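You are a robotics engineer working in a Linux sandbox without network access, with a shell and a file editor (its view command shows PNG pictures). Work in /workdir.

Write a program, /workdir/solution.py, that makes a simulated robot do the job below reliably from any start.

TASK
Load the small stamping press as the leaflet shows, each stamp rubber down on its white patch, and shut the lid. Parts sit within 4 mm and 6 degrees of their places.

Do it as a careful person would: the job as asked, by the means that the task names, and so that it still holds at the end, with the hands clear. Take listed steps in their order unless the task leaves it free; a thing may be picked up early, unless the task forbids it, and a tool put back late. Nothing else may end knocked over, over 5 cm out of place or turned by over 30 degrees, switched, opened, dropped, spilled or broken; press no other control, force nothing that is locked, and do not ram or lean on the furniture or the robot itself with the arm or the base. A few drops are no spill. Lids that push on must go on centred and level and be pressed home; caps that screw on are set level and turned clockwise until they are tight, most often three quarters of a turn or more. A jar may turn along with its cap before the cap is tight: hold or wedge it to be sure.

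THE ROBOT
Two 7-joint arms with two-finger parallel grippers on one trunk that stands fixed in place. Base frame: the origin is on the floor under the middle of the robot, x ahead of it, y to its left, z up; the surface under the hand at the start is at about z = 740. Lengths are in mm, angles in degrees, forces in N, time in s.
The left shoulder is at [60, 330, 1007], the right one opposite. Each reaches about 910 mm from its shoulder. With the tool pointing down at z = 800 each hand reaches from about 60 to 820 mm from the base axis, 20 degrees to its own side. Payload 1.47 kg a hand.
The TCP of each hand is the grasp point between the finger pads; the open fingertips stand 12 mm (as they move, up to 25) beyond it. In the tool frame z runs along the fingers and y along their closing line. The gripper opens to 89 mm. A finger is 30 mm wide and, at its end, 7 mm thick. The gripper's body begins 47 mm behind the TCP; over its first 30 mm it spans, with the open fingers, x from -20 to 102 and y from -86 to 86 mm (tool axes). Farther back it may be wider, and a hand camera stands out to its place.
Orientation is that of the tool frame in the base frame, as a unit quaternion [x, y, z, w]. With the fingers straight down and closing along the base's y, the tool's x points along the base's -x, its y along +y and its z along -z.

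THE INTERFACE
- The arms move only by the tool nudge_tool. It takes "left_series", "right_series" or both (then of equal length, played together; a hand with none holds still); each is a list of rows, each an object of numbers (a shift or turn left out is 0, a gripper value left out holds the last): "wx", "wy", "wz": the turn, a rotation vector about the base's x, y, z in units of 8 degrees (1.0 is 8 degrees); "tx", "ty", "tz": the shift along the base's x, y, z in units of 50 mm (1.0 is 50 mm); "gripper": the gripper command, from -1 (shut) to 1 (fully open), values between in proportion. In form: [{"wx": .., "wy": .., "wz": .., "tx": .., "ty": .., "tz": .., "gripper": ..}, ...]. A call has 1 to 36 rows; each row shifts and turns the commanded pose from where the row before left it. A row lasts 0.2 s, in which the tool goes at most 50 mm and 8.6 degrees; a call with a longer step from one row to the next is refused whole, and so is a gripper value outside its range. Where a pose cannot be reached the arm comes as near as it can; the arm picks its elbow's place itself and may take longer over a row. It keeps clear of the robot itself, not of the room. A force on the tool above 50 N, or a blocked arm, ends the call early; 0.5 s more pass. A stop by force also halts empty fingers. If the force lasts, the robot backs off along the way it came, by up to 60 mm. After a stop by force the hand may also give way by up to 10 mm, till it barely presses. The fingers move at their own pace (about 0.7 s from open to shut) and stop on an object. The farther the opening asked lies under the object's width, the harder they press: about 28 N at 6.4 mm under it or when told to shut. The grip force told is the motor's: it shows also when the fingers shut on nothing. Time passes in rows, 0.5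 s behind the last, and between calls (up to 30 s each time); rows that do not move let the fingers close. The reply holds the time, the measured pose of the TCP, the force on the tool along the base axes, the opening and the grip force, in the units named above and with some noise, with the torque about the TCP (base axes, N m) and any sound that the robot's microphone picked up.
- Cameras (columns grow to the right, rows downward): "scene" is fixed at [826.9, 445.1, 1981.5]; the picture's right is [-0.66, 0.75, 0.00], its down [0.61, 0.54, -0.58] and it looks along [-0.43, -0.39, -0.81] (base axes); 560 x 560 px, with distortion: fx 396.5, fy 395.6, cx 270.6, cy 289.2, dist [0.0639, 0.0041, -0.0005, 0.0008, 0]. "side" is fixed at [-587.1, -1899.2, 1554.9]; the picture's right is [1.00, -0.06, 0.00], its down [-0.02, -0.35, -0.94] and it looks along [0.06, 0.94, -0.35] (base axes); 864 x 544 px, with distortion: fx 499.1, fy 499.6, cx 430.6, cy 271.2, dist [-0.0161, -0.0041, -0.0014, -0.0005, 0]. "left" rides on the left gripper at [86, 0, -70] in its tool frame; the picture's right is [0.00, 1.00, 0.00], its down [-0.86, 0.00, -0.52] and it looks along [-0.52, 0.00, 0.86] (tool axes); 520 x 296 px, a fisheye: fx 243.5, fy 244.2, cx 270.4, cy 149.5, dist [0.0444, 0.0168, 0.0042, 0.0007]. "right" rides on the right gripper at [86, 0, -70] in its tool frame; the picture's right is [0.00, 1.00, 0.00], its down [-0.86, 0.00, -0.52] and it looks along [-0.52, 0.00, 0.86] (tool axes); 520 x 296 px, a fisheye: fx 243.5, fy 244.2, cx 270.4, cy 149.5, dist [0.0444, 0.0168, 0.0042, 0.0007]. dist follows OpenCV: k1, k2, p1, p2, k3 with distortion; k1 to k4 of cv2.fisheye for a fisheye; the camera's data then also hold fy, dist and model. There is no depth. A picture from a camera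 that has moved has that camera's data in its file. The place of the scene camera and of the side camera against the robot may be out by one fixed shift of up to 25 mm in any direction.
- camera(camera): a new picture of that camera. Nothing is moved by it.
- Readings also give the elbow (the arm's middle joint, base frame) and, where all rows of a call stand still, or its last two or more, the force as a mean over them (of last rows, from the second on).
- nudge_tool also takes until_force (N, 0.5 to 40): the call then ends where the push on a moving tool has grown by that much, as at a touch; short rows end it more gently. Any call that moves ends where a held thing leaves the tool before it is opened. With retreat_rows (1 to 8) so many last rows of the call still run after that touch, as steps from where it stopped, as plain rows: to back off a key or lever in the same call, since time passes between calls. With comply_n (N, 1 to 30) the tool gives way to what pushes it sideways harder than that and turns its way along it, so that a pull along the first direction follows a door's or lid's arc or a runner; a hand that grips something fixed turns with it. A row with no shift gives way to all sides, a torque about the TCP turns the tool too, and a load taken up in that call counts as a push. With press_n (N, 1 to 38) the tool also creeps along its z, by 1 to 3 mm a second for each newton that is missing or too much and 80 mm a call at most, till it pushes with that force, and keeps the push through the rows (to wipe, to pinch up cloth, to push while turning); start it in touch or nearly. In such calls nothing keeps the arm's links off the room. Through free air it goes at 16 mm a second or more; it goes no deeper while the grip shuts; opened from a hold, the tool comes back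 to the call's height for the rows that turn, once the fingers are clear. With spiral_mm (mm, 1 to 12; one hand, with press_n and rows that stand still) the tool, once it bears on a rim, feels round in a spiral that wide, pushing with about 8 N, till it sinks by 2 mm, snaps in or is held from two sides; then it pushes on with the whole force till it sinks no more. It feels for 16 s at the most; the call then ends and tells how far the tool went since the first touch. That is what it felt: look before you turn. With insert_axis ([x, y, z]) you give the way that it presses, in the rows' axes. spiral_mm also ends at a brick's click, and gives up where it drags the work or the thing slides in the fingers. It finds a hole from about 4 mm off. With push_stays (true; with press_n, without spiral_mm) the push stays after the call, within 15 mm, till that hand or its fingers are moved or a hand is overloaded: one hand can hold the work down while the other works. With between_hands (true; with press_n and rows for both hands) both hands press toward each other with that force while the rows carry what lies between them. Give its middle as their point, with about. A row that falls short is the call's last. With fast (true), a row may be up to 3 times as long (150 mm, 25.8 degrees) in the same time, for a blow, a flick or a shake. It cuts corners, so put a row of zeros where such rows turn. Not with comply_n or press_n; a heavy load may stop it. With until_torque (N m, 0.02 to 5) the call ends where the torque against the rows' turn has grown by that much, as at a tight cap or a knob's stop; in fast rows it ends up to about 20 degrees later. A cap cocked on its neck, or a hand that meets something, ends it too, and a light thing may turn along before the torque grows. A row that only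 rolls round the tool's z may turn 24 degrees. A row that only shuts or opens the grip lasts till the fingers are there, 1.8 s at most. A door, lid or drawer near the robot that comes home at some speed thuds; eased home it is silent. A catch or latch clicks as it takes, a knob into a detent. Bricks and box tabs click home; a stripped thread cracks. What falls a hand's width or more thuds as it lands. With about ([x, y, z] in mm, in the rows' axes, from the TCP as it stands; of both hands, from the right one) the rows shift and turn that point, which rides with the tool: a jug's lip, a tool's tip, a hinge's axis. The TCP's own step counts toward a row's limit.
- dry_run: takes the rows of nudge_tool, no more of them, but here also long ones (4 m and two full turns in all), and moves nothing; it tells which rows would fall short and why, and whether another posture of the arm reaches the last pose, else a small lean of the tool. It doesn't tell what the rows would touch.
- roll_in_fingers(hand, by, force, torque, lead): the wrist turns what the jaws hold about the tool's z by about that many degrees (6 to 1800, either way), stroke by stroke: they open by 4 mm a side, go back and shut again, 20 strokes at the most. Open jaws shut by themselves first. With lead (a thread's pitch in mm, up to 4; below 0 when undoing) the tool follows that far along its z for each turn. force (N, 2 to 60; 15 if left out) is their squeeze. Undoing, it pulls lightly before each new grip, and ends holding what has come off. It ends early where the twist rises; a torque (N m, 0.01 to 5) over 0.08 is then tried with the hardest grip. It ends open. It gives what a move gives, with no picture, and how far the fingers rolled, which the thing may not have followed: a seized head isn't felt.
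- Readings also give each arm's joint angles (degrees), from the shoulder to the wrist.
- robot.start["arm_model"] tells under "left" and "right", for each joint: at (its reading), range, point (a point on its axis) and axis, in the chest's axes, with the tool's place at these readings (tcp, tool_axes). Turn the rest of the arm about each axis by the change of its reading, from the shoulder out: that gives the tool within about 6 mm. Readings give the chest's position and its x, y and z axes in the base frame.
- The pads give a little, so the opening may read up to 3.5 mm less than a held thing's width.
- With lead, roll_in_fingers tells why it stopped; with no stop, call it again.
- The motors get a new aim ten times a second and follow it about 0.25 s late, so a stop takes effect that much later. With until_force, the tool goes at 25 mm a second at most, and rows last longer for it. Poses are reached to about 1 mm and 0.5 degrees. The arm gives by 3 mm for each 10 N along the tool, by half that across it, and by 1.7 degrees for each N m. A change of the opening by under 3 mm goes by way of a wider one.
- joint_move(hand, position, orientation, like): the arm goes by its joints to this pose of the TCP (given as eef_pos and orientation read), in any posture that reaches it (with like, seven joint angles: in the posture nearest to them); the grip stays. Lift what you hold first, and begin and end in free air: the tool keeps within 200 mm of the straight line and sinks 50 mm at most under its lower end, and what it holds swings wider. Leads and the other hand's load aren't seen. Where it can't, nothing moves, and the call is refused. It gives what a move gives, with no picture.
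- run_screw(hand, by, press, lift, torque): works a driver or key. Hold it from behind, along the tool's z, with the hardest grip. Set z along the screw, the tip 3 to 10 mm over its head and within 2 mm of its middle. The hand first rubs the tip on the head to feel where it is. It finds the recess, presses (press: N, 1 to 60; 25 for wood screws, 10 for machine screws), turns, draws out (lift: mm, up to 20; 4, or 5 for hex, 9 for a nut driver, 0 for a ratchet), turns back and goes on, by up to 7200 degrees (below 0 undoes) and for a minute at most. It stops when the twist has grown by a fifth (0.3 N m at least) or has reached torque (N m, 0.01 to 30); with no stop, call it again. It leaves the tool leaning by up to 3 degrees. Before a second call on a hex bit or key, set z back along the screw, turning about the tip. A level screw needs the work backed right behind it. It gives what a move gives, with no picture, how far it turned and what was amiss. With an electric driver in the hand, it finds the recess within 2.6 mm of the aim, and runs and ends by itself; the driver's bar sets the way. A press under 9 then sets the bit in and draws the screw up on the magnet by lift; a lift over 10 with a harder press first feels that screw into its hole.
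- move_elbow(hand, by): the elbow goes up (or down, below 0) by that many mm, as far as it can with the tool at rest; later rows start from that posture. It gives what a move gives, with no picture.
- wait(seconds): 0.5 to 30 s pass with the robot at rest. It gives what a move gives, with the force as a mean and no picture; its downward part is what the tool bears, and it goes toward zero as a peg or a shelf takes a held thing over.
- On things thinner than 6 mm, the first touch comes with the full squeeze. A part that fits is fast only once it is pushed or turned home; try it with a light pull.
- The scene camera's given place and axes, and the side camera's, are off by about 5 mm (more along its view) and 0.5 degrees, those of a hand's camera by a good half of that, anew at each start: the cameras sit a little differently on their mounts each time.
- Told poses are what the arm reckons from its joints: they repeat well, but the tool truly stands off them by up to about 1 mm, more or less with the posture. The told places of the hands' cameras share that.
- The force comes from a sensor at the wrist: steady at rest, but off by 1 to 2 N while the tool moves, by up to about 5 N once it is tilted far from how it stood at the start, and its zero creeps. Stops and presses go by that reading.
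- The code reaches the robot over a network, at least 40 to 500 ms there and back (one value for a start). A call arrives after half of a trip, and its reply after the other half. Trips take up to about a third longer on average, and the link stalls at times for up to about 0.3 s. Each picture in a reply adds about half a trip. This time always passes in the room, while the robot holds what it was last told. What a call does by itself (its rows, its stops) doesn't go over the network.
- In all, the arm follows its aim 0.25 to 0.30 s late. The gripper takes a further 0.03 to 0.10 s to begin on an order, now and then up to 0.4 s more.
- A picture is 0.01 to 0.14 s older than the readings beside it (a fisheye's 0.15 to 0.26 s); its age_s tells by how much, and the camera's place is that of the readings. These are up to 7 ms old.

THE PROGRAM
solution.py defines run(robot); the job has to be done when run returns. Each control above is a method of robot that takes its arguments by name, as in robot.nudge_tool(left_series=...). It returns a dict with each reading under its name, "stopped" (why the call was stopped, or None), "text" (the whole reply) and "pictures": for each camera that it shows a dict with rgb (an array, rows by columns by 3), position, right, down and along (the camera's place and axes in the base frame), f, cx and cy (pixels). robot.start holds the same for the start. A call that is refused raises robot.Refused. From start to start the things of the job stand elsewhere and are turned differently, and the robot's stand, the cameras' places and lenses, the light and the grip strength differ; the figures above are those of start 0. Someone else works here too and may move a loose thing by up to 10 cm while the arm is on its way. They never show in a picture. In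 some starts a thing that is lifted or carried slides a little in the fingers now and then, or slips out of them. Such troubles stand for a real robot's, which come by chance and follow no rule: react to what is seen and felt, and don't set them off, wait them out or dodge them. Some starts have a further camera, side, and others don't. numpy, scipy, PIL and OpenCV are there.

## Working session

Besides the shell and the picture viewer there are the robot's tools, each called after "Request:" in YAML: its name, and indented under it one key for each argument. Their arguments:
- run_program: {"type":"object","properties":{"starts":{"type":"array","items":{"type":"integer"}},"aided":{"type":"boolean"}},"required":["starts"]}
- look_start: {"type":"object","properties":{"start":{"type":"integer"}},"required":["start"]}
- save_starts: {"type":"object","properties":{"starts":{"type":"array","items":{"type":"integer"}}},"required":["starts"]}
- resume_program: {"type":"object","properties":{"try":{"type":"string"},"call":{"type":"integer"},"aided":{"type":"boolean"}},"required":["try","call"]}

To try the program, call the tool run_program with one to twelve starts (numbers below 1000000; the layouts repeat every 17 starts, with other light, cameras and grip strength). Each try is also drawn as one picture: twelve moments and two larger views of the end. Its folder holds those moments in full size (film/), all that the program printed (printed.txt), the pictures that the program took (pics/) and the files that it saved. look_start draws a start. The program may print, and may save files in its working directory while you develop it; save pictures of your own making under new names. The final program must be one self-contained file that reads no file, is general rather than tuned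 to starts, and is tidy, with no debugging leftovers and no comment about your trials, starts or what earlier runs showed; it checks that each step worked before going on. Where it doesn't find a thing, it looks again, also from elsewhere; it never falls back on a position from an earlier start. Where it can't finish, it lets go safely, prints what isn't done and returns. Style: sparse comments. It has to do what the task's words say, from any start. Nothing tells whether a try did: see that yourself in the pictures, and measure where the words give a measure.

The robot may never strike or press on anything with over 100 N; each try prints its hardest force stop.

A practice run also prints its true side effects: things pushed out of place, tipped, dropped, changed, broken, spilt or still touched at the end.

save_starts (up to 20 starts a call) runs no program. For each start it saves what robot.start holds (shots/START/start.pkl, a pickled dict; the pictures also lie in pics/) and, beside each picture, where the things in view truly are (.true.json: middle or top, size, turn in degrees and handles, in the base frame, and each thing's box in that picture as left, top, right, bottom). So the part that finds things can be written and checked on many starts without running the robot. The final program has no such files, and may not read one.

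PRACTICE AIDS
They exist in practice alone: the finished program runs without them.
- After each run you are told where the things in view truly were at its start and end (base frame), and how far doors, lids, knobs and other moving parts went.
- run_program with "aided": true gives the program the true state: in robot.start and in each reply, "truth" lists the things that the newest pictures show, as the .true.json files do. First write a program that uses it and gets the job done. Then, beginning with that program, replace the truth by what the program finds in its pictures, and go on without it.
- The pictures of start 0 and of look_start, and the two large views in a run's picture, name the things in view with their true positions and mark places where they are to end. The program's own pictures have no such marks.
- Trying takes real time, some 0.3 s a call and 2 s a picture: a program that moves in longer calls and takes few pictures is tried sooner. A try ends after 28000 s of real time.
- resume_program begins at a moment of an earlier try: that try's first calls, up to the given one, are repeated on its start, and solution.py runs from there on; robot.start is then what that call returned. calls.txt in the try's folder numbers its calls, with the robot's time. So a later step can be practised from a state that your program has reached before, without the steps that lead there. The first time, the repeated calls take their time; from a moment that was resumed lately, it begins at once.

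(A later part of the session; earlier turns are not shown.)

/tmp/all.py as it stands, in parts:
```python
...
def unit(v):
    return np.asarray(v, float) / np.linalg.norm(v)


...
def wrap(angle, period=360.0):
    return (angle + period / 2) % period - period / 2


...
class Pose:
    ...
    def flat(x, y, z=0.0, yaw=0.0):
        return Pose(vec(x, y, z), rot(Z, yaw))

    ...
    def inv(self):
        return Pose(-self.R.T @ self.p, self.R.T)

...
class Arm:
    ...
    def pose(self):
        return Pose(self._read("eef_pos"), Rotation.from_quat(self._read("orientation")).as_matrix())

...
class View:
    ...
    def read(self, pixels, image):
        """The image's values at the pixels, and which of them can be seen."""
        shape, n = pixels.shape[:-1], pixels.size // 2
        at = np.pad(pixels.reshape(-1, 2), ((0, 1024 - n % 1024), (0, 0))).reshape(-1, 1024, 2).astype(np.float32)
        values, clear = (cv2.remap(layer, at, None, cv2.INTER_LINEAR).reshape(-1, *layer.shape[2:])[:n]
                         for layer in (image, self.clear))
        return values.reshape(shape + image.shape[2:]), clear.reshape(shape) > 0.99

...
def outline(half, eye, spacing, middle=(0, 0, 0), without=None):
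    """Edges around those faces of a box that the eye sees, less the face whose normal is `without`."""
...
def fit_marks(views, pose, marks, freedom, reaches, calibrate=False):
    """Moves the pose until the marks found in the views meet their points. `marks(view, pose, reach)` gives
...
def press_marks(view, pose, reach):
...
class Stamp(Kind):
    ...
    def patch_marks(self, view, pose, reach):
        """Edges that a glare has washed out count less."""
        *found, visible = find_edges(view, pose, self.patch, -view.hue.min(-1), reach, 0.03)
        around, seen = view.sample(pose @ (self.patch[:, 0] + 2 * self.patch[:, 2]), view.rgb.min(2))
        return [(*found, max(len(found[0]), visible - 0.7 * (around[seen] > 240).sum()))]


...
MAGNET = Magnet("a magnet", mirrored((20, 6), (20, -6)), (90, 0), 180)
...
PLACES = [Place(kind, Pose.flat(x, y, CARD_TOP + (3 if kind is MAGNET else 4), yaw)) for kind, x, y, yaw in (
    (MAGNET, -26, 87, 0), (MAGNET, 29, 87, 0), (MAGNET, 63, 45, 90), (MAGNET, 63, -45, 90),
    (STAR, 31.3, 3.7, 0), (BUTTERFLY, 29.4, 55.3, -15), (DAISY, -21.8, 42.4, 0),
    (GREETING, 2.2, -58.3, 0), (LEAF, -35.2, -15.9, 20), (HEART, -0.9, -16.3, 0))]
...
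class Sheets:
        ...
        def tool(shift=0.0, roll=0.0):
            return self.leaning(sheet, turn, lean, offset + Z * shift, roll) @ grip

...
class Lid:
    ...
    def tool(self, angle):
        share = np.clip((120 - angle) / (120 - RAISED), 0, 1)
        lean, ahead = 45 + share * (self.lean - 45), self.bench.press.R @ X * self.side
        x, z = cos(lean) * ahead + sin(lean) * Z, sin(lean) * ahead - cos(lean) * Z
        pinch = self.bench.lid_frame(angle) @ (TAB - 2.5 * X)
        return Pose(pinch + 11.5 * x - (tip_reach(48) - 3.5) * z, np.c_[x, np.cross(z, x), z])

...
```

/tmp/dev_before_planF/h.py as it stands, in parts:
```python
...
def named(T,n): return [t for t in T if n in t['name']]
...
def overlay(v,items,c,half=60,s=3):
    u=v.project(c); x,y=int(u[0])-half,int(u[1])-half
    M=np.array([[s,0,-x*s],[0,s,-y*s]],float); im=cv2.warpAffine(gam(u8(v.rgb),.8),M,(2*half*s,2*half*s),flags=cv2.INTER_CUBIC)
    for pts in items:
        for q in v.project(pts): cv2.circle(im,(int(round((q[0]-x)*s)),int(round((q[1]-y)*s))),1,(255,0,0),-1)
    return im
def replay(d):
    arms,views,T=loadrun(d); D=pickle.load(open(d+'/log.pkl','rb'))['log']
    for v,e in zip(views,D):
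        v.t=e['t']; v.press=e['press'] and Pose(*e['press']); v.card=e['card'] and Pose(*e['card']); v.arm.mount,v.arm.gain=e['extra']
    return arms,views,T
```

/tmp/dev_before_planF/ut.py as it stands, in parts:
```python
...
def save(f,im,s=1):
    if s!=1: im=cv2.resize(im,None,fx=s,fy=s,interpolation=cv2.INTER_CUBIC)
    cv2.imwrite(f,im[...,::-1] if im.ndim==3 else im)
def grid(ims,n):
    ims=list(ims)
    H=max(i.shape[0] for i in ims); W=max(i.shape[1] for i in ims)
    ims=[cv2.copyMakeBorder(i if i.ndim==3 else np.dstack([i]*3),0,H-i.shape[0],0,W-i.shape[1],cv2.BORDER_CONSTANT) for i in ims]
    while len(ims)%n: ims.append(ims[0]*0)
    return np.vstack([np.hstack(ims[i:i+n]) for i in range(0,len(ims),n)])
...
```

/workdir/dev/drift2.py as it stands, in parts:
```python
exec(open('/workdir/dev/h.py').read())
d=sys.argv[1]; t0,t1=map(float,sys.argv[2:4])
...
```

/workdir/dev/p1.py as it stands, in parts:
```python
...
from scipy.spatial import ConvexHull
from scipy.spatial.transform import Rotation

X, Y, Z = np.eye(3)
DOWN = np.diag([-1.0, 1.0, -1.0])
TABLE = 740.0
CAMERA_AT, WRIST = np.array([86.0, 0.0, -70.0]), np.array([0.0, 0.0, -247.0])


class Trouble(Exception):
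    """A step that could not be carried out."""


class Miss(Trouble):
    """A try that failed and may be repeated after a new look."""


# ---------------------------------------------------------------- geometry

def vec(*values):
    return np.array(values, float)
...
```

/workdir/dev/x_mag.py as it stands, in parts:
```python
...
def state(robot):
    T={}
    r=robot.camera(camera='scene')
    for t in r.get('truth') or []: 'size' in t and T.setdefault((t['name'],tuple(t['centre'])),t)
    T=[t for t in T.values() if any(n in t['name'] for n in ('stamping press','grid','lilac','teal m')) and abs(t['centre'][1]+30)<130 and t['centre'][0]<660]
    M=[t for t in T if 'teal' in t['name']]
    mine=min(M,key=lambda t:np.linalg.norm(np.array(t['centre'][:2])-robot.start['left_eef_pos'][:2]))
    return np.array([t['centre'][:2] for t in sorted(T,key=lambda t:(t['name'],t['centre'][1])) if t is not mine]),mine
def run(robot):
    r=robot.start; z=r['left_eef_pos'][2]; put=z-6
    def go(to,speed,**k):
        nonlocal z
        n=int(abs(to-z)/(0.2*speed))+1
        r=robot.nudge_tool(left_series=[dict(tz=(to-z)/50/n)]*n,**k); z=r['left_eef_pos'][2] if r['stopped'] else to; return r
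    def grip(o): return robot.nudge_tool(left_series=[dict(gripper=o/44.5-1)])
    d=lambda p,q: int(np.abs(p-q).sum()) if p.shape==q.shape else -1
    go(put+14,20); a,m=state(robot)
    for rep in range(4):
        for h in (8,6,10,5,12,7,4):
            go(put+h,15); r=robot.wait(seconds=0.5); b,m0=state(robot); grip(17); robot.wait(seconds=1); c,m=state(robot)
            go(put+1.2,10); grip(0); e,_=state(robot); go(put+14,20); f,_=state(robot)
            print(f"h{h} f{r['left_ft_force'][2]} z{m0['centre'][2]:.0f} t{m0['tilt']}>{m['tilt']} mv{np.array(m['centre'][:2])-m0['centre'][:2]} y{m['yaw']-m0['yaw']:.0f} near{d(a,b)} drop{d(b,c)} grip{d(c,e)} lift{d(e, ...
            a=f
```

```bash
cd /workdir && python3 - <<'E'
s=open('dev/x_mag.py').read()
a=s.index("    for rep in range(4)")
s=s[:a]+'''    res={}
    for rep in range(9):
        for v in 'abcde':
            go(put+7,30); grip(17); go(put+1.2,10); c,m=state(robot)
            if v=='a': grip(0); go(put+14,20)
            if v=='b': grip(0); go(put+14,200)
            if v=='c': grip(9); go(put+14,200); grip(0)
            if v=='d': robot.nudge_tool(left_series=[dict(gripper=-1),dict(tz=12.8/50)]); z=put+14
            if v=='e': robot.nudge_tool(left_series=[dict(gripper=9/44.5-1),dict(tz=12.8/50)]); z=put+14; grip(0)
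            f,m=state(robot); res.setdefault(v,[]).append(f"{d(c,f)}"+('' if m['centre'][2]>760 else '!')+(f"t{m['tilt']}" if m['tilt']>1 else ''))
    for v in res: print(v,*res[v])
'''
open('dev/x_mag2.py','w').write(s)
E
cp dev/x_mag2.py solution.py; grep -v "refit\|around\|release\|held\|track" runs/082_start500/trace.txt | cut -c1-150 | sed -n '/known/,$p' | head -90
```

```text
405 known [('magne', 0.94, 524.0, 260.0), ('e sta', 0.92, 696.0, 287.0), ('magne', 0.95, 385.0, 361.0), ('magne', 0.91, 452.0, 225.0), ('magne', 0.91,
436 inspect a magnet [384.5 361.8 743.4] 180 [ 0. -0.  1.] 1.0  l o88.7
447 down 0.07 12 21 1.2  l o20.7
452 miss the fingers got no hold of a magnet 
458 inspect a magnet None  l o20.7
466 inspect a magnet None  l o20.7
476 inspect a magnet None  l o20.7
496 inspect a magnet [525.4 259.4 751.8] -170 [-0. -0.  1.] 1.0  l o88.7
508 down -0.61 12 21 1.2  l o20.7
517 hover True  l o12.1 |teal m hand[-6.9  0.  25.5] y-0 t0
524 put [0.5 0.2 3.7] [0.3 0.5 0. ]  l o12.1 |teal m hand[-6.8 -0.3 25.6] y0 t1
529 sits a magnet 2.9 0.70 -0.00 -2.3  |teal m [-44.1  70.4 753. ] y1 t0
535 inspect a magnet [ 644.2 -112.8  753. ] 172 [0. 0. 1.] 1.0  l o17.2
535 sits a magnet 3.0 0.47 -0.29 -2.5 
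541 inspect a magnet [ 644.1 -112.7  753.4] 172 [0. 0. 1.] 1.0  l o17.2
560 down -1.2 12 21.0 0.00  r o20.4
565 hover True  r o12.1 |teal m hand[ 2.3  1.2 23.7] y-0 t0
571 put [-0.1 -0.6  4.1] [ 0.3  0.1 -0.4]  r o12.1 |teal m hand[ 2.6  1.2 23.8] y0 t0
576 sits a magnet 3.0 0.43 -0.00 -2.7  |teal m [-43.3  71.6 753. ] y0 t1
583 inspect a magnet [ 640.3 -112.6  754.4] 171 [0. 0. 1.] 1.0  r o17.2
583 sits a magnet 3.8 0.20 1.1 -3.6 
591 inspect a magnet [ 640.1 -112.6  754. ] 171 [0. 0. 1.] 1.0  r o17.2
606 down -1.8 12 21.0 0.00  r o21.2
612 hover True  r o12.1 |teal m hand[ 1.9  1.2 23.9] y-0 t1 |lilac  hand[-24.  -85.5  57.5] y1 t0
618 put [-0.4 -0.5  3.5] [0.3 0.2 0. ]  r o12.1 |teal m hand[ 2.2  1.2 24.2] y0 t1
623 sits a magnet 2.6 0.53 -0.00 -2.2  |teal m [-42.3  71.7 753. ] y-1 t0
631 inspect a magnet [ 639.1 -112.5  753.8] 170 [0. 0. 1.] 1.0  r o17.2
631 sits a magnet 3.3 0.31 0.50 -3.0 
638 inspect a magnet [ 639.4 -112.5  754.1] 170 [0. 0. 1.] 1.0  r o17.2
650 down -1.6 12 21.0 0.00  r o21.2
655 hover True  r o12.1 |teal m hand[ 2.9  1.4 23.6] y-1 t0
659 put [-0.4  0.1  3.3] [ 0.2  0.1 -0.2]  r o12.1
664 sits a magnet 1.7 0.35 -0.00 -1.5 
673 inspect a magnet [401.2 449.  743.9] -169 [ 0. -0.  1.] 1.0  l o17.2
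685 down -0.67 12 21 0.00  l o20.7
696 hover True  l o12.1 |teal m hand[-0.  -0.5 23.3] y0 t0
703 put [ 0.3 -0.5  3.6] [ 0.5  0.3 -0.4]  l o12.1 |teal m hand[-0.6 -0.3 23.3] y-0 t0
708 sits a magnet 3.3 0.75 -0.00 -2.7  |teal m [ 13.3  72.4 753. ] y-180 t1
714 inspect a magnet [ 587.2 -106.3  753.7] 172 [0. 0. 1.] 1.0  l o17.2
714 sits a magnet 3.8 0.53 0.35 -3.3 
720 inspect a magnet [ 587.  -106.3  753.4] 171 [0. 0. 1.] 0.99  l o17.2
734 down -0.31 12 21.0 0.00  l o21.2
739 hover True  l o12.1 |teal m hand[-1.  -0.5 23.6] y-0 t1
745 put [ 0.5 -0.7  3.9] [ 0.3  0.6 -0.4]  l o12.1 |teal m hand[-0.8 -0.4 24.6] y-0 t0
751 sits a magnet 3.1 0.62 -0.00 -2.5  |teal m [ 12.3  72.3 753. ] y-180 t1
756 inspect a magnet [ 588.3 -106.4  753.1] 172 [0. 0. 1.] 1.0  l o17.2
756 sits a magnet 3.4 0.46 -0.24 -2.9 
763 inspect a magnet [ 588.2 -106.2  752.9] 172 [0. 0. 1.] 1.0  l o17.2
777 down 0.51 12 21.0 0.00  l o21.2
782 hover True  l o12.1 |teal m hand[-1.2 -0.3 24.6] y-0 t1 |lilac  hand[ 28.8 -88.9  57.6] y-0 t0
788 put [-0.1  0.   3.7] [ 0.5  0.6 -0.6]  l o12.1
794 sits a magnet 2.9 0.84 -0.00 -2.3 
800 inspect a magnet [ 587.8 -105.5  752.8] 172 [0. 0. 1.] 1.0  l o17.2
800 sits a magnet 3.1 0.56 -0.51 -2.6 
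807 inspect a magnet [ 587.9 -105.6  753. ] 172 [0. 0. 1.] 1.0  l o17.2
820 down 0.19 12 21.0 0.00  l o21.2
825 hover True  l o12.1
831 put [-0.4 -0.1  3.3] [ 0.5  0.4 -0.6]  l o12.1 |teal m hand[-0.9 -0.5 24. ] y0 t0
836 sits a magnet 2.5 0.54 -0.00 -1.6  |teal m [ 12.5  71.3 753. ] y-179 t1
843 inspect a magnet [450.3 225.7 744.6] -89 [ 0. -0.  1.] 1.0  l o17.2
857 down -1.4 12 21 0.00  l o21.2
865 hover True  l o12.1 |teal m hand[ 0.6  0.9 22.4] y0 t0
872 put [-0.3 -0.1  4.2] [ 0.5  0.5 -0.7]  l o12.1 |teal m hand[ 0.2  0.9 22.9] y0 t0
878 sits a magnet 1.4 0.35 -0.00 -1.2  |teal m [ 47.6  28.3 753. ] y-89 t0
884 inspect a magnet [452.5  85.6 744.4] -124 [0. 0. 1.] 0.96  l o17.2
890 tab 0.00 1.0 0.00  l o88.7
890 tab 178.0 0.00 0.00  l o88.7
895 tab 0.00 1.0 0.00  l o88.7
895 tab 178.0 0.00 0.00  l o88.7
901 tab 0.00 1.0 0.00  l o88.7
901 tab 178.0 0.51 0.42  l o88.7
916 tab -1 15 [0.3 0.5 0.4]  r o61.2
932 swing 45.0 None [ 0.1  1.9 -0.8]  r o47.9 |small  [  3.5  -0.  749. ] y0 t0 |teal m [ 47.6  28.3 753. ] y-89 t0 |thick  [  1.5  -0.3 746. ] y0 t0
964 inspect a magnet [452.5  85.8 744.1] -124 [0. 0. 1.] 1.0  l o88.7
976 down -1.1 12 21 0.00  l o20.7
992 put [ 0.  -0.4 -0.8] [ 0.5  0.4 -0.5]  l o12.1 |teal m hand[ 0.3 -0.2 23.6] y0 t0
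1022 swing 178.0 None [-0.2  1.1 -4. ]  r o47.9 |small  [  3.5   0.  752. ] y0 t2 |teal m [ 12.5  71.3 756. ] y-179 t2 |teal m [ 46.6  28.1 755. ] y-8
1031 tab 0.00 1.0 0.00  r o88.7
1031 tab 178.0 0.00 0.00  r o88.7
1036 tab 0.00 1.0 0.00  r o88.7
1036 tab 178.0 0.00 0.00  r o88.7
1042 tab 0.00 1.0 0.00  r o88.7
1042 tab 178.0 1.0 0.99  r o88.7
1052 inspect a magnet [485.7 159.6 744. ] -124 [0. 0. 1.] 1.0  l o17.2
1066 down -0.87 12 21 0.00  l o21.2
1073 hover True  l o12.1 |teal m hand[-0.7  0.2 24. ] y1 t0
1080 put [-0.5 -0.7  3.9] [ 0.3  0.7 -1. ]  l o12.1 |teal m hand[-0.6  0.2 23.6] y0 t1
1085 sits a magnet 1.8 0.66 -0.00 -1.4  |teal m [ 48.6 -60.7 753. ] y-89 t1
1091 see card [ 1.8  0.8 -0. ] 0.14 1.00  l o88.7
1091 sits a magnet 2.5 0.17 -0.00 -0.72 
```

Request:
resume_program:
  try: "082_start501"
  call: 256
  aided: true

```text
start 501: the program ran to its end; ended at 689 s after 317 calls; force stops 0; side effects: wp magnet3 is still touched; picture: runs/085_start501/film.png
truly, at the start (base frame, mm): small stamping press middle [524.0, -30.0, 749.0], turned 114.0 degrees; daisy rubber stamp middle [695.0, 362.0, 752.0], turned 90.0 degrees; butterfly rubber stamp middle [695.0, 298.0, 752.0], turned 90.0 degrees; star rubber stamp middle [696.0, 234.0, 752.0], turned 90.0 degrees; leaf rubber stamp middle [628.0, 370.0, 752.0], turned 90.0 degrees; heart rubber stamp middle [627.0, 322.0, 752.0], turned 90.0 degrees; greeting rubber stamp middle [628.0, 248.0, 752.0], turned 90.0 degrees; teal magnet middle [761.0, 440.0, 744.0], turned 138.0 degrees; teal magnet middle [723.0, 46.0, 744.0], turned -56.0 degrees; teal magnet middle [721.0, 110.0, 744.0], turned 83.0 degrees; teal magnet middle [678.0, 143.0, 744.0], turned 109.0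 degrees; lilac card panel middle [578.0, -309.0, 803.0], turned -95.0 degrees; magnetic grid sheet middle [574.0, -349.0, 820.0], turned -95.0 degrees; thick foam pad middle [570.0, -389.0, 820.0], turned 85.0 degrees; small press lid middle [446.0, 143.0, 760.0], turned to 178.0 degrees (shut 0.0, open 178.0); stamp board middle [610.0, 300.0, 744.0], turned -90.0 degrees
truly, at the end (base frame, mm): small stamping press middle [526.0, -31.0, 749.0], turned 114.0 degrees; daisy rubber stamp middle [695.0, 362.0, 752.0], turned 90.0 degrees; butterfly rubber stamp middle [695.0, 298.0, 752.0], turned 90.0 degrees; star rubber stamp middle [696.0, 234.0, 752.0], turned 90.0 degrees; leaf rubber stamp middle [628.0, 370.0, 752.0], turned 90.0 degrees; heart rubber stamp middle [627.0, 322.0, 752.0], turned 90.0 degrees; greeting rubber stamp middle [628.0, 248.0, 752.0], turned 90.0 degrees; teal magnet middle [761.0, 440.0, 744.0], turned 138.0 degrees; teal magnet middle [723.0, 46.0, 744.0], turned -56.0 degrees; teal magnet middle [481.0, -107.0, 753.0], turned 114.0 degrees; teal magnet middle [463.0, -66.0, 763.0], turned 115.0 degrees; lilac card panel middle [549.0, -39.0, 750.0], turned 114.0 degrees; magnetic grid sheet middle [526.0, -34.0, 749.0], turned 114.0 degrees; small press lid middle [447.0, 142.0, 760.0], turned to 178.0 degrees (shut 0.0, open 178.0); sheet holder middle [574.0, -349.0, 756.0], turned -95.0 degrees; stamp board middle [610.0, 300.0, 744.0], turned -90.0 degrees
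truly, parts that move: small press lid turns from 0 (shut) to 178 (open) degrees: 178 at the start, 178 to 178 on the way, 178 at the end
a 0 0 1 2! 1 0 1 0 4!
b 2 4 0 8! 1 9 1 0 4!
c 3 6 6 3 4 5 1 3 6!
d 2 0t2 2 4 1 1 3 6!t3 2!
e 1 3! 2 2 5 5 1 2!t2 7
```

```bash
cd /workdir && sh mk.sh dev/x3.py && cat dev/h.py && sed -n '/^class View/,$p' dev/p1.py | sed -n 20,80p && sed -n '/^def fit_marks/,/^def /p' dev/p2*.py && sed -n 1,149p dev/p2c.py
```

```text
import sys,pickle,glob,time,types
sys.path.insert(0,'/workdir/dev')
from ut import save,grid,gam
import os
PARTS=[f for f in ('p1','p2a','p2','p2c','p2d','p2e','p3','p3b','p3c') if os.path.exists(f'/workdir/dev/{f}.py')]
exec(compile(''.join(open(f'/workdir/dev/{f}.py').read() for f in PARTS),'/tmp/all.py','exec'))
open('/tmp/all.py','w').write(''.join(open(f'/workdir/dev/{f}.py').read() for f in PARTS))
def TRACE(*a): pass
np.set_printoptions(suppress=True,precision=2,linewidth=200)
def loadrun(d):
    D=pickle.load(open(d+'/log.pkl','rb'))
    arms={s:types.SimpleNamespace(side=s,mount=np.zeros(6),gain=np.ones(3)) for s in ('left','right')}
    views=[]
    for e in D['log']:
        v=View(e['pic'],arms[e['side']],Pose(*e['tool']),e['opening']); v.tag=e['tag']; v.extra=e.get('extra'); v.truth=e['truth']; views.append(v)
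    T={}
    for t in list(D['truth'])+[t for e in D['log'] for t in (e['truth'] or [])]: T.setdefault((t['name'],tuple(t['centre'])),t)
    return arms,views,list(T.values())
def named(T,n): return [t for t in T if n in t['name']]
def true_press(T):
    pr=named(T,'stamping press')[0]; return Pose.flat(*pr['centre'][:2],0,pr['yaw'])@Pose.flat(-3.5,0)
RUNS=[d for d in sorted(glob.glob('/workdir/runs/01[01]_start*')) if os.path.exists(d+'/log.pkl') and os.path.getsize(d+'/log.pkl')>1e6]
def u8(x): return np.clip(x,0,255).astype(np.uint8)
def starts(d,arms):
    out=[]
    for s in ('left','right'):
        import json
        p=json.load(open(f'{d}/pics/000_{s}.json')); p['rgb']=cv2.imread(f'{d}/pics/000_{s}.png')[...,::-1]
        R=np.array([p['right'],p['down'],p['along']]).T@np.array([[0,1,0],[-0.8556,0,-0.5176],[-0.5176,0,0.8556]])
        v=View(p,arms[s],Pose(np.array(p['position'])-R@CAMERA_AT,R),88.8); v.tag='start'; out.append(v); arms[s].gain=measure_cast(v)
    return out
def calibrated(d):
    arms,views,T=loadrun(d); S=starts(d,arms)
    c=find_press(S+[v for v in views if v.tag=='survey'][:2]); P={}
    for s in ('right','left'):
        P[s],q=fit_marks([v for v in views if v.tag in('press','survey') and v.arm.side==s],c,press_marks,(20,20,0,0,0,5),(12,8,4,2,2),True)
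    return arms,views,T,S,P
NAMED=dict(star=STAR,butterfly=BUTTERFLY,daisy=DAISY,greeting=GREETING,leaf=LEAF,heart=HEART)
def tilt(p): return np.degrees(np.arccos(np.clip(p.R[2,2],-1,1)))
def overlay(v,items,c,half=60,s=3):
    u=v.project(c); x,y=int(u[0])-half,int(u[1])-half
    M=np.array([[s,0,-x*s],[0,s,-y*s]],float); im=cv2.warpAffine(gam(u8(v.rgb),.8),M,(2*half*s,2*half*s),flags=cv2.INTER_CUBIC)
    for pts in items:
        for q in v.project(pts): cv2.circle(im,(int(round((q[0]-x)*s)),int(round((q[1]-y)*s))),1,(255,0,0),-1)
    return im
def replay(d):
    arms,views,T=loadrun(d); D=pickle.load(open(d+'/log.pkl','rb'))['log']
    for v,e in zip(views,D):
        v.t=e['t']; v.press=e['press'] and Pose(*e['press']); v.card=e['card'] and Pose(*e['card']); v.arm.mount,v.arm.gain=e['extra']
    return arms,views,T
        t = np.minimum(np.arctan2(r, q[..., 2]), 1.5)
        return q[..., :2] * (t * np.polyval(np.r_[self.dist[::-1], 1], t * t) / r)[..., None] * self.focal + self.centre
def fit_marks(views, pose, marks, freedom, reaches, calibrate=False):
    """Moves the pose until the marks found in the views meet their points. `marks(view, pose, reach)` gives
    results as of find_edges. Returns the pose and the share of the visible marks that agree with it."""
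    arm, start, change = views[0].arm, pose, np.zeros(6)
    spread = np.r_[np.maximum(freedom, 1e-3), [2, 2, 3.5, 0.3, 0.3, 0.3] if calibrate else []]
    for reach in reaches:
        found = [(view, *result) for view in views for result in marks(view, pose, reach)]

        def misses(x):
            moved, mount = nudged(start, x), x[6:] if calibrate else None
            return np.concatenate([((view.project(moved @ points, mount) - pixels) * normals).sum(1)
                                   for view, points, pixels, normals, _ in found])

        def residuals(scaled):
            miss = misses(scaled * spread) / max(0.5, reach / 4)
            return np.r_[np.sign(miss) * np.sqrt(np.log1p(miss ** 2)), scaled]

        x = np.r_[change, arm.mount if calibrate else []]
        x = least_squares(residuals, x / spread, max_nfev=12).x * spread
        change, pose = x[:6], nudged(start, x)
        if calibrate:
            arm.mount = x[6:]
    return pose, (np.abs(misses(x)) < 1.2).sum() / max(12, sum(f[-1] for f in found))


# ---------------------------------------------------------------- finding the press

FRAME, WELL, RIM, FLOOR = vec(91, 115), vec(75, 99), 758.0, 744.0
DOT = vec(-83, -107, RIM)


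def spot_dot(view, pose, reach):


# ---------------------------------------------------------------- finding the stamps and magnets

def ellipse(x, y, a, b, turn=0.0):
    t = np.arange(0, 360, 10)
    return np.c_[a * cos(t), b * sin(t)] @ rot(Z, turn)[:2, :2].T + (x, y)


def bar(x0, y0, x1, y1, width):
    side = unit((y0 - y1, x1 - x0)) * width / 2
    return np.array([(x0, y0) + side, (x1, y1) + side, (x1, y1) - side, (x0, y0) - side])


def mirrored(*points):
    return np.array(list(points) + [(-x, y) for x, y in reversed(points) if x], float)


def paint(shapes, half, fine):
    """Fills polygons given in mm into a mask laid out like plane((0, 0), half, 1 / fine)."""
    mask = np.zeros([int(2 * h * fine) + 1 for h in half[::-1]], np.uint8)
    for shape in shapes:
        cv2.fillPoly(mask, [np.int32((shape + half) * fine * 16)], 1, shift=4)
    return mask


def contour_edges(mask, half, fine, height, spacing):
    edges = []
    for contour in cv2.findContours(mask, cv2.RETR_LIST, cv2.CHAIN_APPROX_NONE)[0]:
        points = np.c_[contour[:, 0] / fine - half, np.full(len(contour), height)]
        ahead, behind = np.roll(points, -fine // 2, 0) - points, points - np.roll(points, fine // 2, 0)
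        for i in range(0, len(points), int(spacing * fine)):
            if len(points) > 2 * fine and unit(ahead[i]) @ unit(behind[i]) > 0.85:
                along = unit(ahead[i] + behind[i])
                edges.append((points[i], along, np.cross(Z, along)))
    return np.array(edges)


class Kind:
    """A small part. Its frame is in its middle, with its top at z = 4 and its picture upright along y."""
    least_match, least_fit, rolls, tip_gap = 0.55, 0.55, (0,), 2.0

    def __init__(self, name, shape, grips, symmetry):
        self.name, self.shape, self.grips, self.symmetry = name, np.asarray(shape, float), grips, symmetry
        self.half = (int(np.linalg.norm(self.shape, axis=1).max()) + 5,) * 2

    def spot(self, view, near, radius, close=False):
        """Matches the part's top in a level cut through `near`. Returns (score, pose) pairs, best first."""
        step = 1.25 if close else 1.75
        n, size = int(self.half[0] / step), int(radius / step)
        values, seen = view.sample(plane(near, ((n + size) * step,) * 2, step, near[2] + 4), self.features(view))
        values = values.reshape(*seen.shape, -1)
        if not seen.any():
            return []
        values = np.where(seen[..., None], values - values[seen].mean(0), 0).astype(np.float32)
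        squares, yaws, scores = (values ** 2).sum(2), np.arange(0, self.symmetry, 7.5), []
        for yaw in yaws:
            turn = cv2.getRotationMatrix2D((8 * self.half[0],) * 2, -yaw, 1 / (8 * step))
            turn[:, 2] += n - 8 * self.half[0]
            weight, *looks = (cv2.warpAffine(layer, turn, (2 * n + 1,) * 2) for layer in self.templates(close))
            weight /= weight.sum()
            mean = cv2.filter2D(values, -1, weight).reshape(values.shape)
            spread = np.maximum(cv2.filter2D(squares, -1, weight) - (mean ** 2).sum(2), 0)[n:-n, n:-n]
            scores.append(np.zeros_like(spread))
            for look in map(np.atleast_3d, looks):
                pattern = look - np.tensordot(weight, look, 2)
                power = np.tensordot(weight, pattern ** 2, 2).sum()
                match = cv2.matchTemplate(values, pattern * weight[..., None], cv2.TM_CCORR)
                scores[-1] = np.maximum(scores[-1], match / np.sqrt(power * (spread + 0.04 * power)))
        best, which = np.max(scores, 0), np.argmax(scores, 0)
        peaks = (best > self.least_match) & (best == ndimage.maximum_filter(best, int(11 / step) | 1))
        found = [(float(best[r, c]), Pose.flat(*(near + vec(c - size, r - size, 0) * step), yaws[which[r, c]]))
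                 for r, c in np.argwhere(peaks) if seen[r + n, c + n]]
        return sorted(found, key=lambda f: -f[0])

    def like(self, pose, other):
        """The pose that looks the same as `pose` and is turned least from `other`."""
        turn = wrap(other.yaw - pose.yaw)
        return pose @ Pose.flat(0, 0, 0, turn - wrap(turn, self.symmetry))

    @staticmethod
    def doubt(views, pose):
        return 0.0


class Stamp(Kind):
    def __init__(self, name, shape, grips, symmetry, colour, ink, white=()):
        super().__init__(f"the {name} stamp", shape, grips, symmetry)
        self.colour = vec(*colour)
        self.body = paint([self.shape], self.half, 8)
        self.ink = paint(ink, self.half, 8) & ~paint(white, self.half, 8)
        self.edges = [contour_edges(mask, self.half[0], 8, 4, 1.5) for mask in (self.body, self.ink)]
        self.patch = contour_edges(paint([1.06 * self.shape], self.half, 8), self.half[0], 8, -4, 2)

    @staticmethod
    def features(view):
        return np.dstack([view.logs.mean(2), 1.5 * view.hue])

    @cache
    def templates(self, close):
        """The weights, then the stamp's look on wood, on the green mat and, from close by, in a glare."""
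        layers = [cv2.dilate(self.body, cv2.getStructuringElement(cv2.MORPH_ELLIPSE, (25, 25)))]
        for ground, pale in [((150, 120, 90), 0), ((60, 80, 65), 0.3)] + [((150, 120, 90), 0.5)] * close:
            blank = np.where(self.body[..., None], vec(215, 212, 200), ground)
            rgb = np.where(self.ink[..., None], self.colour + pale * (blank - self.colour), blank)
            logs = np.log(cv2.GaussianBlur(rgb, (0, 0), 6.25 if close else 8.75) + 12)
            layers.append(np.dstack([logs.mean(2), 1.5 * (logs[..., ::2] - logs[..., 1:2])]))
        return [layer.astype(np.float32) for layer in layers]

    def marks(self, view, pose, reach):
        white = view.rgb.min(2)
        return [find_edges(view, pose, self.edges[0], white, reach, 8),
                find_edges(view, pose, self.edges[1], -white, reach, 8)]

    def patch_marks(self, view, pose, reach):
        """Edges that a glare has washed out count less."""
        *found, visible = find_edges(view, pose, self.patch, -view.hue.min(-1), reach, 0.03)
        around, seen = view.sample(pose @ (self.patch[:, 0] + 2 * self.patch[:, 2]), view.rgb.min(2))
        return [(*found, max(len(found[0]), visible - 0.7 * (around[seen] > 240).sum()))]


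class Magnet(Kind):
    least_match, rolls, tip_gap = 0.5, (0, 90, -90), 3.0

    @staticmethod
    def features(view):
        red, _, blue = np.moveaxis(view.rgb * view.arm.gain, 2, 0)
        return (np.maximum(blue - red, 0) / 60).astype(np.float32)

    def spot(self, view, near, radius, close=False):
        """A faint match, as at the edge of the green mat, counts less."""
        face, teal_face = plane((0, 0), (14, 2), 2, 4), self.features(view)
        found = [(score * float(ramp(view.sample(pose @ face, teal_face)[0].mean(), 0, 0.5)), pose)
                 for score, pose in super().spot(view, near, radius, close)]
        return sorted((f for f in found if f[0] > self.least_match), key=lambda f: -f[0])

    @cache
    def templates(self, close):
        body = paint([self.shape * (1, 0.75)], self.half, 8)
        weight = cv2.dilate(body, cv2.getStructuringElement(cv2.MORPH_ELLIPSE, (81, 81)))
        return weight.astype(np.float32), cv2.GaussianBlur(body.astype(np.float32), (0, 0), 12)

    def marks(self, view, pose, reach):
        """Only the teal face that points up shows clearly."""
        side = np.sign(pose.R[2, 1])
        edges = (outline((19.7, 5.75, 4), Z * 100, 1.5) if abs(pose.R[2, 1]) < 0.7
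                 else outline((19.7, 6, 2.3), Y * side * 100, 1.5, Z * 1.5))
        return [find_edges(view, pose, edges, self.features(view), reach, 0.1)]
```

```bash
cd /workdir && cat > dev/t_held.py <<'E'
exec(open('/workdir/dev/h.py').read())
rows=[]; ims=[]
for d in sorted(sum((glob.glob(f'/workdir/runs/{r}_start*') for r in sys.argv[1:]),[])):
    arms,views,T=replay(d); out=[]
    for i,v in enumerate(views):
        if v.tag!='shift' or not v.truth: continue
        tm=[t for t in named(v.truth,'teal magnet') if np.linalg.norm(v.tool.p-t['centre'])<40]
        pr=named(v.truth,'stamping press')
        if not tm or not pr: continue
        t=tm[0]; press=v.press
        all_=lambda view,p,reach: press_marks(view,p,reach)+[(v.card@pts,*rest) for pl in PLACES[4:] for pts,*rest in [(pl.pose@q,*r) for q,*r in pl.kind.patch_marks(view,p@v.card@pl.pose,reach)]]
        p,share=fit_marks([v],press,all_,(10,10,1.5,0,0,4),(6,3,2)); v.told+= -Z*p.p[2]; p=Pose.flat(*p.p[:2],0,p.yaw)
        TP=Pose.flat(*pr[0]['centre'][:2],0,p.yaw)@Pose.flat(-3.5,0)
        true=Pose.flat(*t['centre'],t['yaw']); seen_true=p@TP.inv@true
        h=v.tool.inv@true.p; start=Pose.flat(*(v.tool@(h*(1,0,1))),t['yaw'])
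        f,s=fit_marks([v],start,MAGNET.marks,(4,4,0,0,0,4),(5,3,2))
        g,s2=fit_marks([v],start,MAGNET.marks,(4,4,2,0,0,4),(5,3,2))
        y=v.tool.R[:,1]; x=v.tool.R[:,0]*(1,1,0); x=unit(x)
        rows.append([v.opening,(seen_true.p-start.p)@y,(seen_true.p-f.p)@y,(f.p-start.p)@y,(seen_true.p-f.p)@x,(seen_true.p-g.p)@x,s,s2,wrap(f.yaw-t['yaw'],180)])
        out.append(f"{v.arm.side[0]}{v.opening:.0f} old{rows[-1][1]:.1f} new{rows[-1][2]:.1f} s{s:.1f}")
        if len(ims)<12: ims.append(overlay(v,[f@outline((19.7,5.75,4),Z*100,1.5)[:,0]],f.p,50,3))
    print(d[14:],' | '.join(out))
R=np.array(rows); np.save('/tmp/held.npy',R)
for sel in (R[:,0]<20,R[:,0]>20): print(sel.sum(),R[sel].mean(0),R[sel].std(0))
save('/tmp/held.png',grid(ims,4))
E
python3 dev/t_held.py 081 082
```

```text
081_start278 l12 old0.3 new0.3 s0.4 | l12 old0.3 new0.3 s0.0 | l12 old0.5 new0.5 s0.4 | l12 old0.2 new0.2 s0.5
081_start281 l12 old-0.3 new-0.4 s0.8 | l12 old0.2 new0.2 s0.4 | l12 old-1.4 new-1.4 s0.4 | l12 old-0.1 new-0.1 s0.4
081_start284 r12 old-0.5 new-0.6 s0.4 | l12 old-0.9 new-0.9 s0.4 | l12 old0.0 new0.0 s0.4 | l12 old0.5 new0.5 s0.4
081_start286 l12 old-0.2 new-0.2 s0.3 | l12 old-1.2 new-1.2 s0.4 | l12 old-0.6 new-0.6 s0.4 | l12 old-0.3 new-0.3 s0.4
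081_start290 l12 old0.5 new0.5 s0.4 | l12 old-0.9 new-0.9 s0.4 | l12 old0.6 new0.6 s0.4 | l40 old0.2 new0.2 s0.5
081_start291 l12 old-0.3 new-0.3 s0.3 | l12 old-0.0 new-0.0 s0.4 | l12 old0.0 new-0.0 s0.5 | l12 old-0.2 new-0.2 s0.6
081_start292 l12 old-0.8 new-0.8 s0.8 | l12 old-0.2 new-0.1 s0.3 | l12 old1.0 new1.0 s0.5 | l12 old1.6 new1.6 s0.4
081_start293 r12 old0.9 new0.9 s0.4 | l12 old0.3 new0.3 s0.4 | l40 old-0.1 new-0.4 s0.9 | l12 old-0.1 new-0.1 s0.5
081_start294 l12 old0.2 new0.1 s0.9 | r12 old-1.0 new-1.1 s0.8 | r12 old-1.3 new-1.3 s0.4 | r12 old-1.3 new-1.3 s0.4
081_start295 l12 old-0.7 new-0.7 s0.4 | l12 old-0.1 new-0.1 s0.4 | l12 old0.1 new0.1 s0.4 | l12 old0.3 new0.3 s0.4
081_start296 l12 old-0.5 new-0.5 s0.4 | l12 old-1.3 new-1.3 s0.5 | l12 old0.5 new0.5 s0.4 | l12 old0.9 new0.8 s0.8
081_start297 l12 old-1.0 new-1.1 s0.8 | l12 old-0.7 new-0.7 s0.4 | l12 old0.0 new0.0 s0.7 | l12 old0.5 new0.5 s0.4
082_start293 l40 old0.4 new0.0 s0.9 | l12 old-0.3 new-0.3 s0.4 | l12 old0.8 new0.8 s0.4 | l12 old0.8 new0.8 s0.4
082_start298 l12 old-1.1 new-0.6 s0.6 | l12 old0.4 new0.4 s0.3 | l12 old-0.5 new-0.5 s0.4 | l12 old-1.0 new-1.0 s0.4
082_start299 l12 old0.9 new0.9 s0.4 | l12 old1.9 new1.9 s0.2 | l12 old0.5 new0.5 s0.3 | l12 old1.3 new1.3 s0.4
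082_start500 l12 old0.5 new0.5 s0.4 | l12 old1.2 new1.2 s0.4 | l12 old-0.2 new-0.2 s0.4 | l12 old-0.8 new-0.8 s0.4
082_start501 l12 old-1.2 new-1.2 s0.8 | l12 old-0.8 new-0.8 s0.4 | l12 old-0.2 new-0.3 s0.4 | l12 old-0.7 new-0.7 s0.4
082_start502 l12 old-0.0 new-0.0 s0.4 | l12 old-0.0 new-0.0 s0.4 | l12 old-0.4 new-0.4 s0.4 | l12 old-0.1 new-0.1 s0.4
082_start503 l12 old0.5 new0.5 s0.3 | l12 old-0.8 new-0.8 s0.4 | l12 old1.2 new1.2 s0.4 | l12 old1.3 new1.3 s0.4
082_start504 l12 old-0.0 new-0.1 s0.8 | l12 old-0.4 new-0.4 s0.4 | r12 old0.3 new0.3 s0.4 | r12 old0.4 new0.4 s0.4
082_start505 l12 old0.3 new0.3 s0.4 | l12 old0.5 new0.5 s0.4 | r12 old1.3 new1.3 s0.6 | l12 old-0.1 new-0.2 s0.8
082_start506 l12 old-0.0 new-0.0 s0.4 | l12 old-0.4 new-0.3 s0.4 | l12 old-0.1 new-0.1 s0.4 | l12 old0.3 new0.3 s0.4
082_start507 l12 old0.7 new0.7 s0.3 | l12 old-0.6 new-0.6 s0.4 | l12 old-0.1 new-0.1 s0.4 | l12 old-0.4 new-0.4 s0.4
082_start508 l12 old1.2 new1.2 s0.4 | l12 old0.3 new0.3 s0.0 | l12 old0.7 new0.6 s0.4 | r12 old0.3 new0.3 s0.4
93 [11.99  0.01  0.    0.   -0.72 -2.36  0.45  0.58  0.08] [0.11 0.71 0.71 0.06 1.31 2.67 0.15 0.22 0.63]
3 [40.07  0.15 -0.05  0.21  0.15 -1.01  0.77  0.83  0.32] [0.09 0.21 0.24 0.16 0.95 1.75 0.19 0.24 0.57]
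```

View /tmp/held.png

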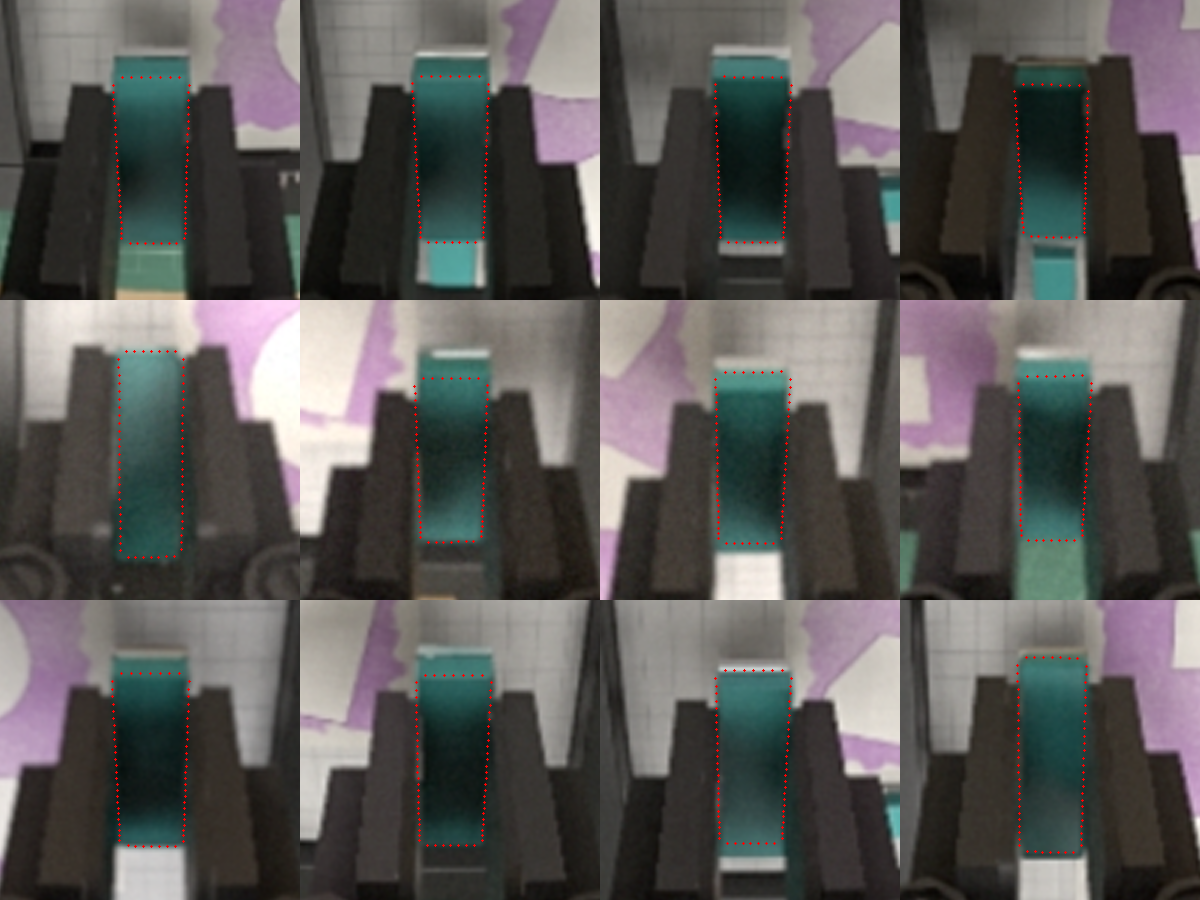

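```bash
cd /workdir && cat dev/p2a.py; sed -n 1,110p dev/p2.py
```

```text
    def ray(self, pixels):
        flat = (np.asarray(pixels, float) - self.centre) / self.focal
        t = r = np.linalg.norm(flat, axis=-1, keepdims=True) + 1e-9
        for _ in range(8):
            t = r / np.polyval(np.r_[self.dist[::-1], 1], t * t)
        return np.concatenate([flat / r * np.sin(t), np.cos(t)], -1) @ self.camera().R.T

    def onto(self, pixels, height):
        rays, eye = self.ray(pixels), self.camera().p
        return eye + rays * (height - eye[2]) / np.minimum(rays[..., 2:], -1e-3)

    @cached_property
    def clear(self):
        """1 where the picture is not hidden by the hand's own fingers."""
        mask = np.ones(self.rgb.shape[:2], np.uint8)
        inner, tip = self.opening / 2 - 0.5, tip_reach(self.opening) + 1
        for sign in (-1, 1):
            for width, near, far in ((9, tip - 14, tip), (16, tip - 44, tip - 11), (22, tip - 75, tip - 44)):
                grid = np.mgrid[-16:16:3j, inner:inner + width:3j, near:far:4j].reshape(3, -1).T * (1, sign, 1)
                cv2.fillConvexPoly(mask, cv2.convexHull(np.int32(self.project(self.tool @ grid))), 0)
        return cv2.erode(mask, np.ones((3, 3)), borderValue=0).astype(np.float32)

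    @cached_property
    def logs(self):
        """Logarithms of the colours, without the camera's cast."""
        return np.log(cv2.GaussianBlur(self.rgb, (0, 0), 0.6) * self.arm.gain + 12).astype(np.float32)

    @cached_property
    def hue(self):
        """Red over green and blue over green."""
        return self.logs[..., ::2] - self.logs[..., 1:2]

    def read(self, pixels, image):
        """The image's values at the pixels, and which of them can be seen."""
        shape, n = pixels.shape[:-1], pixels.size // 2
        at = np.pad(pixels.reshape(-1, 2), ((0, 1024 - n % 1024), (0, 0))).reshape(-1, 1024, 2).astype(np.float32)
        values, clear = (cv2.remap(layer, at, None, cv2.INTER_LINEAR).reshape(-1, *layer.shape[2:])[:n]
                         for layer in (image, self.clear))
        return values.reshape(shape + image.shape[2:]), clear.reshape(shape) > 0.99

    def sample(self, points, image):
        return self.read(self.project(points), image)


def ramp(value, low, high):
    return np.clip((value - low) / (high - low), 0, 1).astype(np.float32)


def wooden(view):
    return (np.abs(view.hue - (0.18, -0.29)) < (0.1, 0.14)).all(-1).astype(np.float32)


def grey(view):
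    return ramp(np.linalg.norm(view.hue - (0.01, -0.04), axis=-1), 0.2, 0.12)


def teal(view):
    return ramp(view.hue[..., 1] - 0.35 * view.hue[..., 0], 0.03, 0.2) * ramp(view.hue[..., 0], -0.1, -0.3)


def red(view):
    return ramp(view.hue[..., 0], 0.3, 0.6) * ramp(view.hue[..., 1], -0.4, -0.25)


def lilac(view):
    return ramp(view.hue.min(-1), 0.0, 0.1)


def plane(middle, half, step, height):
    """A level grid of points; x runs along the columns and y along the rows."""
    xs, ys = (middle[i] + np.arange(-half[i], half[i] + step / 2, step) for i in (0, 1))
    return np.stack(np.broadcast_arrays(xs, ys[:, None], float(height)), -1)


def blobs(mask):
    labels = ndimage.label(mask)[0]
    return [np.argwhere(labels[box] == i + 1) + (box[0].start, box[1].start)
            for i, box in enumerate(ndimage.find_objects(labels))]


def measure_cast(view):
    """Channel gains that give the table its usual colour."""
    colours, seen = view.sample(plane((520, 0), (280, 550), 8, TABLE), view.rgb)
    r, g, b = colours[seen].T
    wood = np.median(colours[seen][(r > 1.06 * g) & (g > 1.15 * b) & (g > 40)], axis=0)
    return vec(1.21, 1, 0.725) * wood[1] / wood


def nudged(pose, change):
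    return pose @ Pose(change[:3], rot(change[3:6], 1))


def line(a, b, outward, spacing):
    """Points along an edge, each with the edge's direction and the way out of the body."""
    a, b = np.asarray(a, float), np.asarray(b, float)
    n = max(3, int(np.linalg.norm(b - a) / spacing))
    points = a + np.outer((np.arange(n) + 1) / (n + 1), b - a)
    return np.stack(np.broadcast_arrays(points, unit(b - a), unit(outward)), 1)


def outline(half, eye, spacing, middle=(0, 0, 0), without=None):
    """Edges around those faces of a box that the eye sees, less the face whose normal is `without`."""
    half, eye = np.asarray(half, float), eye - middle
    faces = [s * axis for axis in (X, Y, Z) for s in (-1, 1)]
    shown = [eye @ f > np.abs(f) @ half and not np.array_equal(f, without) for f in faces]
    edges = [np.zeros((0, 3, 3))]
    for (f, f_shown), (g, g_shown) in itertools.permutations(zip(faces, shown), 2):
        if f_shown and not g_shown and f @ g == 0:
            centre, run = middle + (f + g) * half, np.cross(f, g) * half
            edges.append(line(centre - run, centre + run, g, spacing))
    return np.concatenate(edges)


def find_edges(view, pose, edges, image, reach, least):
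    """Looks across each edge for the step in the image: a fall on the way out, or any change of a colour image.
    Returns the edge points that have one, the pixels found and the picture's normals there."""
    at = view.project(pose @ edges[:, 0])
    along, out = (view.project(pose @ (edges[:, 0] + 0.5 * edges[:, i])) - at for i in (1, 2))
    along /= np.linalg.norm(along, axis=1, keepdims=True) + 1e-9
    normal = along[:, ::-1] * (1, -1)
    normal *= np.where((normal * out).sum(1) < 0, -1, 1)[:, None]
    offsets = np.arange(-reach - 1.5, reach + 1.6, 0.5)
    pixels = (at[:, None, None] + offsets[:, None, None] * normal[:, None, None]
              + np.arange(-1.5, 2)[:, None] * along[:, None, None])
    values, seen = view.read(pixels, image)
    profile = values.mean(2)
    step = profile[:, :-4] - profile[:, 4:]
    step, offsets = np.linalg.norm(step, axis=2) if step.ndim == 3 else step, offsets[2:-2]
    peak = (step[:, 1:-1] >= step[:, :-2]) & (step[:, 1:-1] > step[:, 2:])
    liking = np.where(peak, step[:, 1:-1], 0) * np.exp(-0.7 * (offsets[1:-1] / reach) ** 2)
    rows, k = np.arange(len(at)), liking.argmax(1) + 1
    before, top, after = (step[rows, k + i] for i in (-1, 0, 1))
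    offset = offsets[k] + 0.25 * (before - after) / np.minimum(before - 2 * top + after, -1e-6)
    visible = seen.all((1, 2))
    good = visible & (top > least) & (liking.max(1) > 0)
    return edges[good, 0], (at + offset[:, None] * normal)[good], normal[good], visible.sum()


def fit_marks(views, pose, marks, freedom, reaches, calibrate=False):
    """Moves the pose until the marks found in the views meet their points. `marks(view, pose, reach)` gives
    results as of find_edges. Returns the pose and the share of the visible marks that agree with it."""
    arm, start, change = views[0].arm, pose, np.zeros(6)
    spread = np.r_[np.maximum(freedom, 1e-3), [2, 2, 3.5, 0.3, 0.3, 0.3] if calibrate else []]
    for reach in reaches:
        found = [(view, *result) for view in views for result in marks(view, pose, reach)]

        def misses(x):
            moved, mount = nudged(start, x), x[6:] if calibrate else None
            return np.concatenate([((view.project(moved @ points, mount) - pixels) * normals).sum(1)
                                   for view, points, pixels, normals, _ in found])

        def residuals(scaled):
```

```bash
cd /workdir && python3 - <<'E'
s=open('dev/x_mag.py').read()
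a=s.index("    for rep in range(4)")
s=s[:a]+'''    from scipy.spatial.transform import Rotation
    R=Rotation.from_quat(robot.start['left_orientation']).as_matrix(); tx,ty=R[:,0],R[:,1]
    def slide(v,n,**k): return robot.nudge_tool(left_series=[dict(tx=v[0]/50/n,ty=v[1]/50/n)]*n,**k)
    def turn(w,n,**k): return robot.nudge_tool(left_series=[dict(wx=w[0]/8/n,wy=w[1]/8/n,wz=w[2]/8/n)]*n,**k)
    res={}; go(put+6,30); grip(17)
    for rep in range(10):
        for v in 'afgh':
            go(put+1.5,10); c,m0=state(robot); grip(0); sg=(-1)**rep
            if v=='a': go(put+8,20)
            if v=='g': go(put+8,4)
            if v=='f': slide(tx*2*sg,3)
            if v=='h':
                about=-tx*20*sg+np.array([0,0,-28.0]); w=ty*12*sg
                if np.cross(w,-about)[2]<0: w=-w
                turn(w,5,about=about.tolist()); go(z+7,20); turn(-w,3,about=about.tolist())
            grip(17); f,m=state(robot)
            res.setdefault(v,[]).append(f"{d(c,f)}"+(f"t{m['tilt']}" if m['tilt']>1 else '')+(f"({(np.array(m['centre'][:2])-m0['centre'][:2])@tx[:2]*sg:.0f})" if v=='f' else ''))
    for v in res: print(v,*res[v])
'''
open('dev/x_mag2.py','w').write(s)
E
cp dev/x_mag2.py solution.py
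```

```text
(no output)
```

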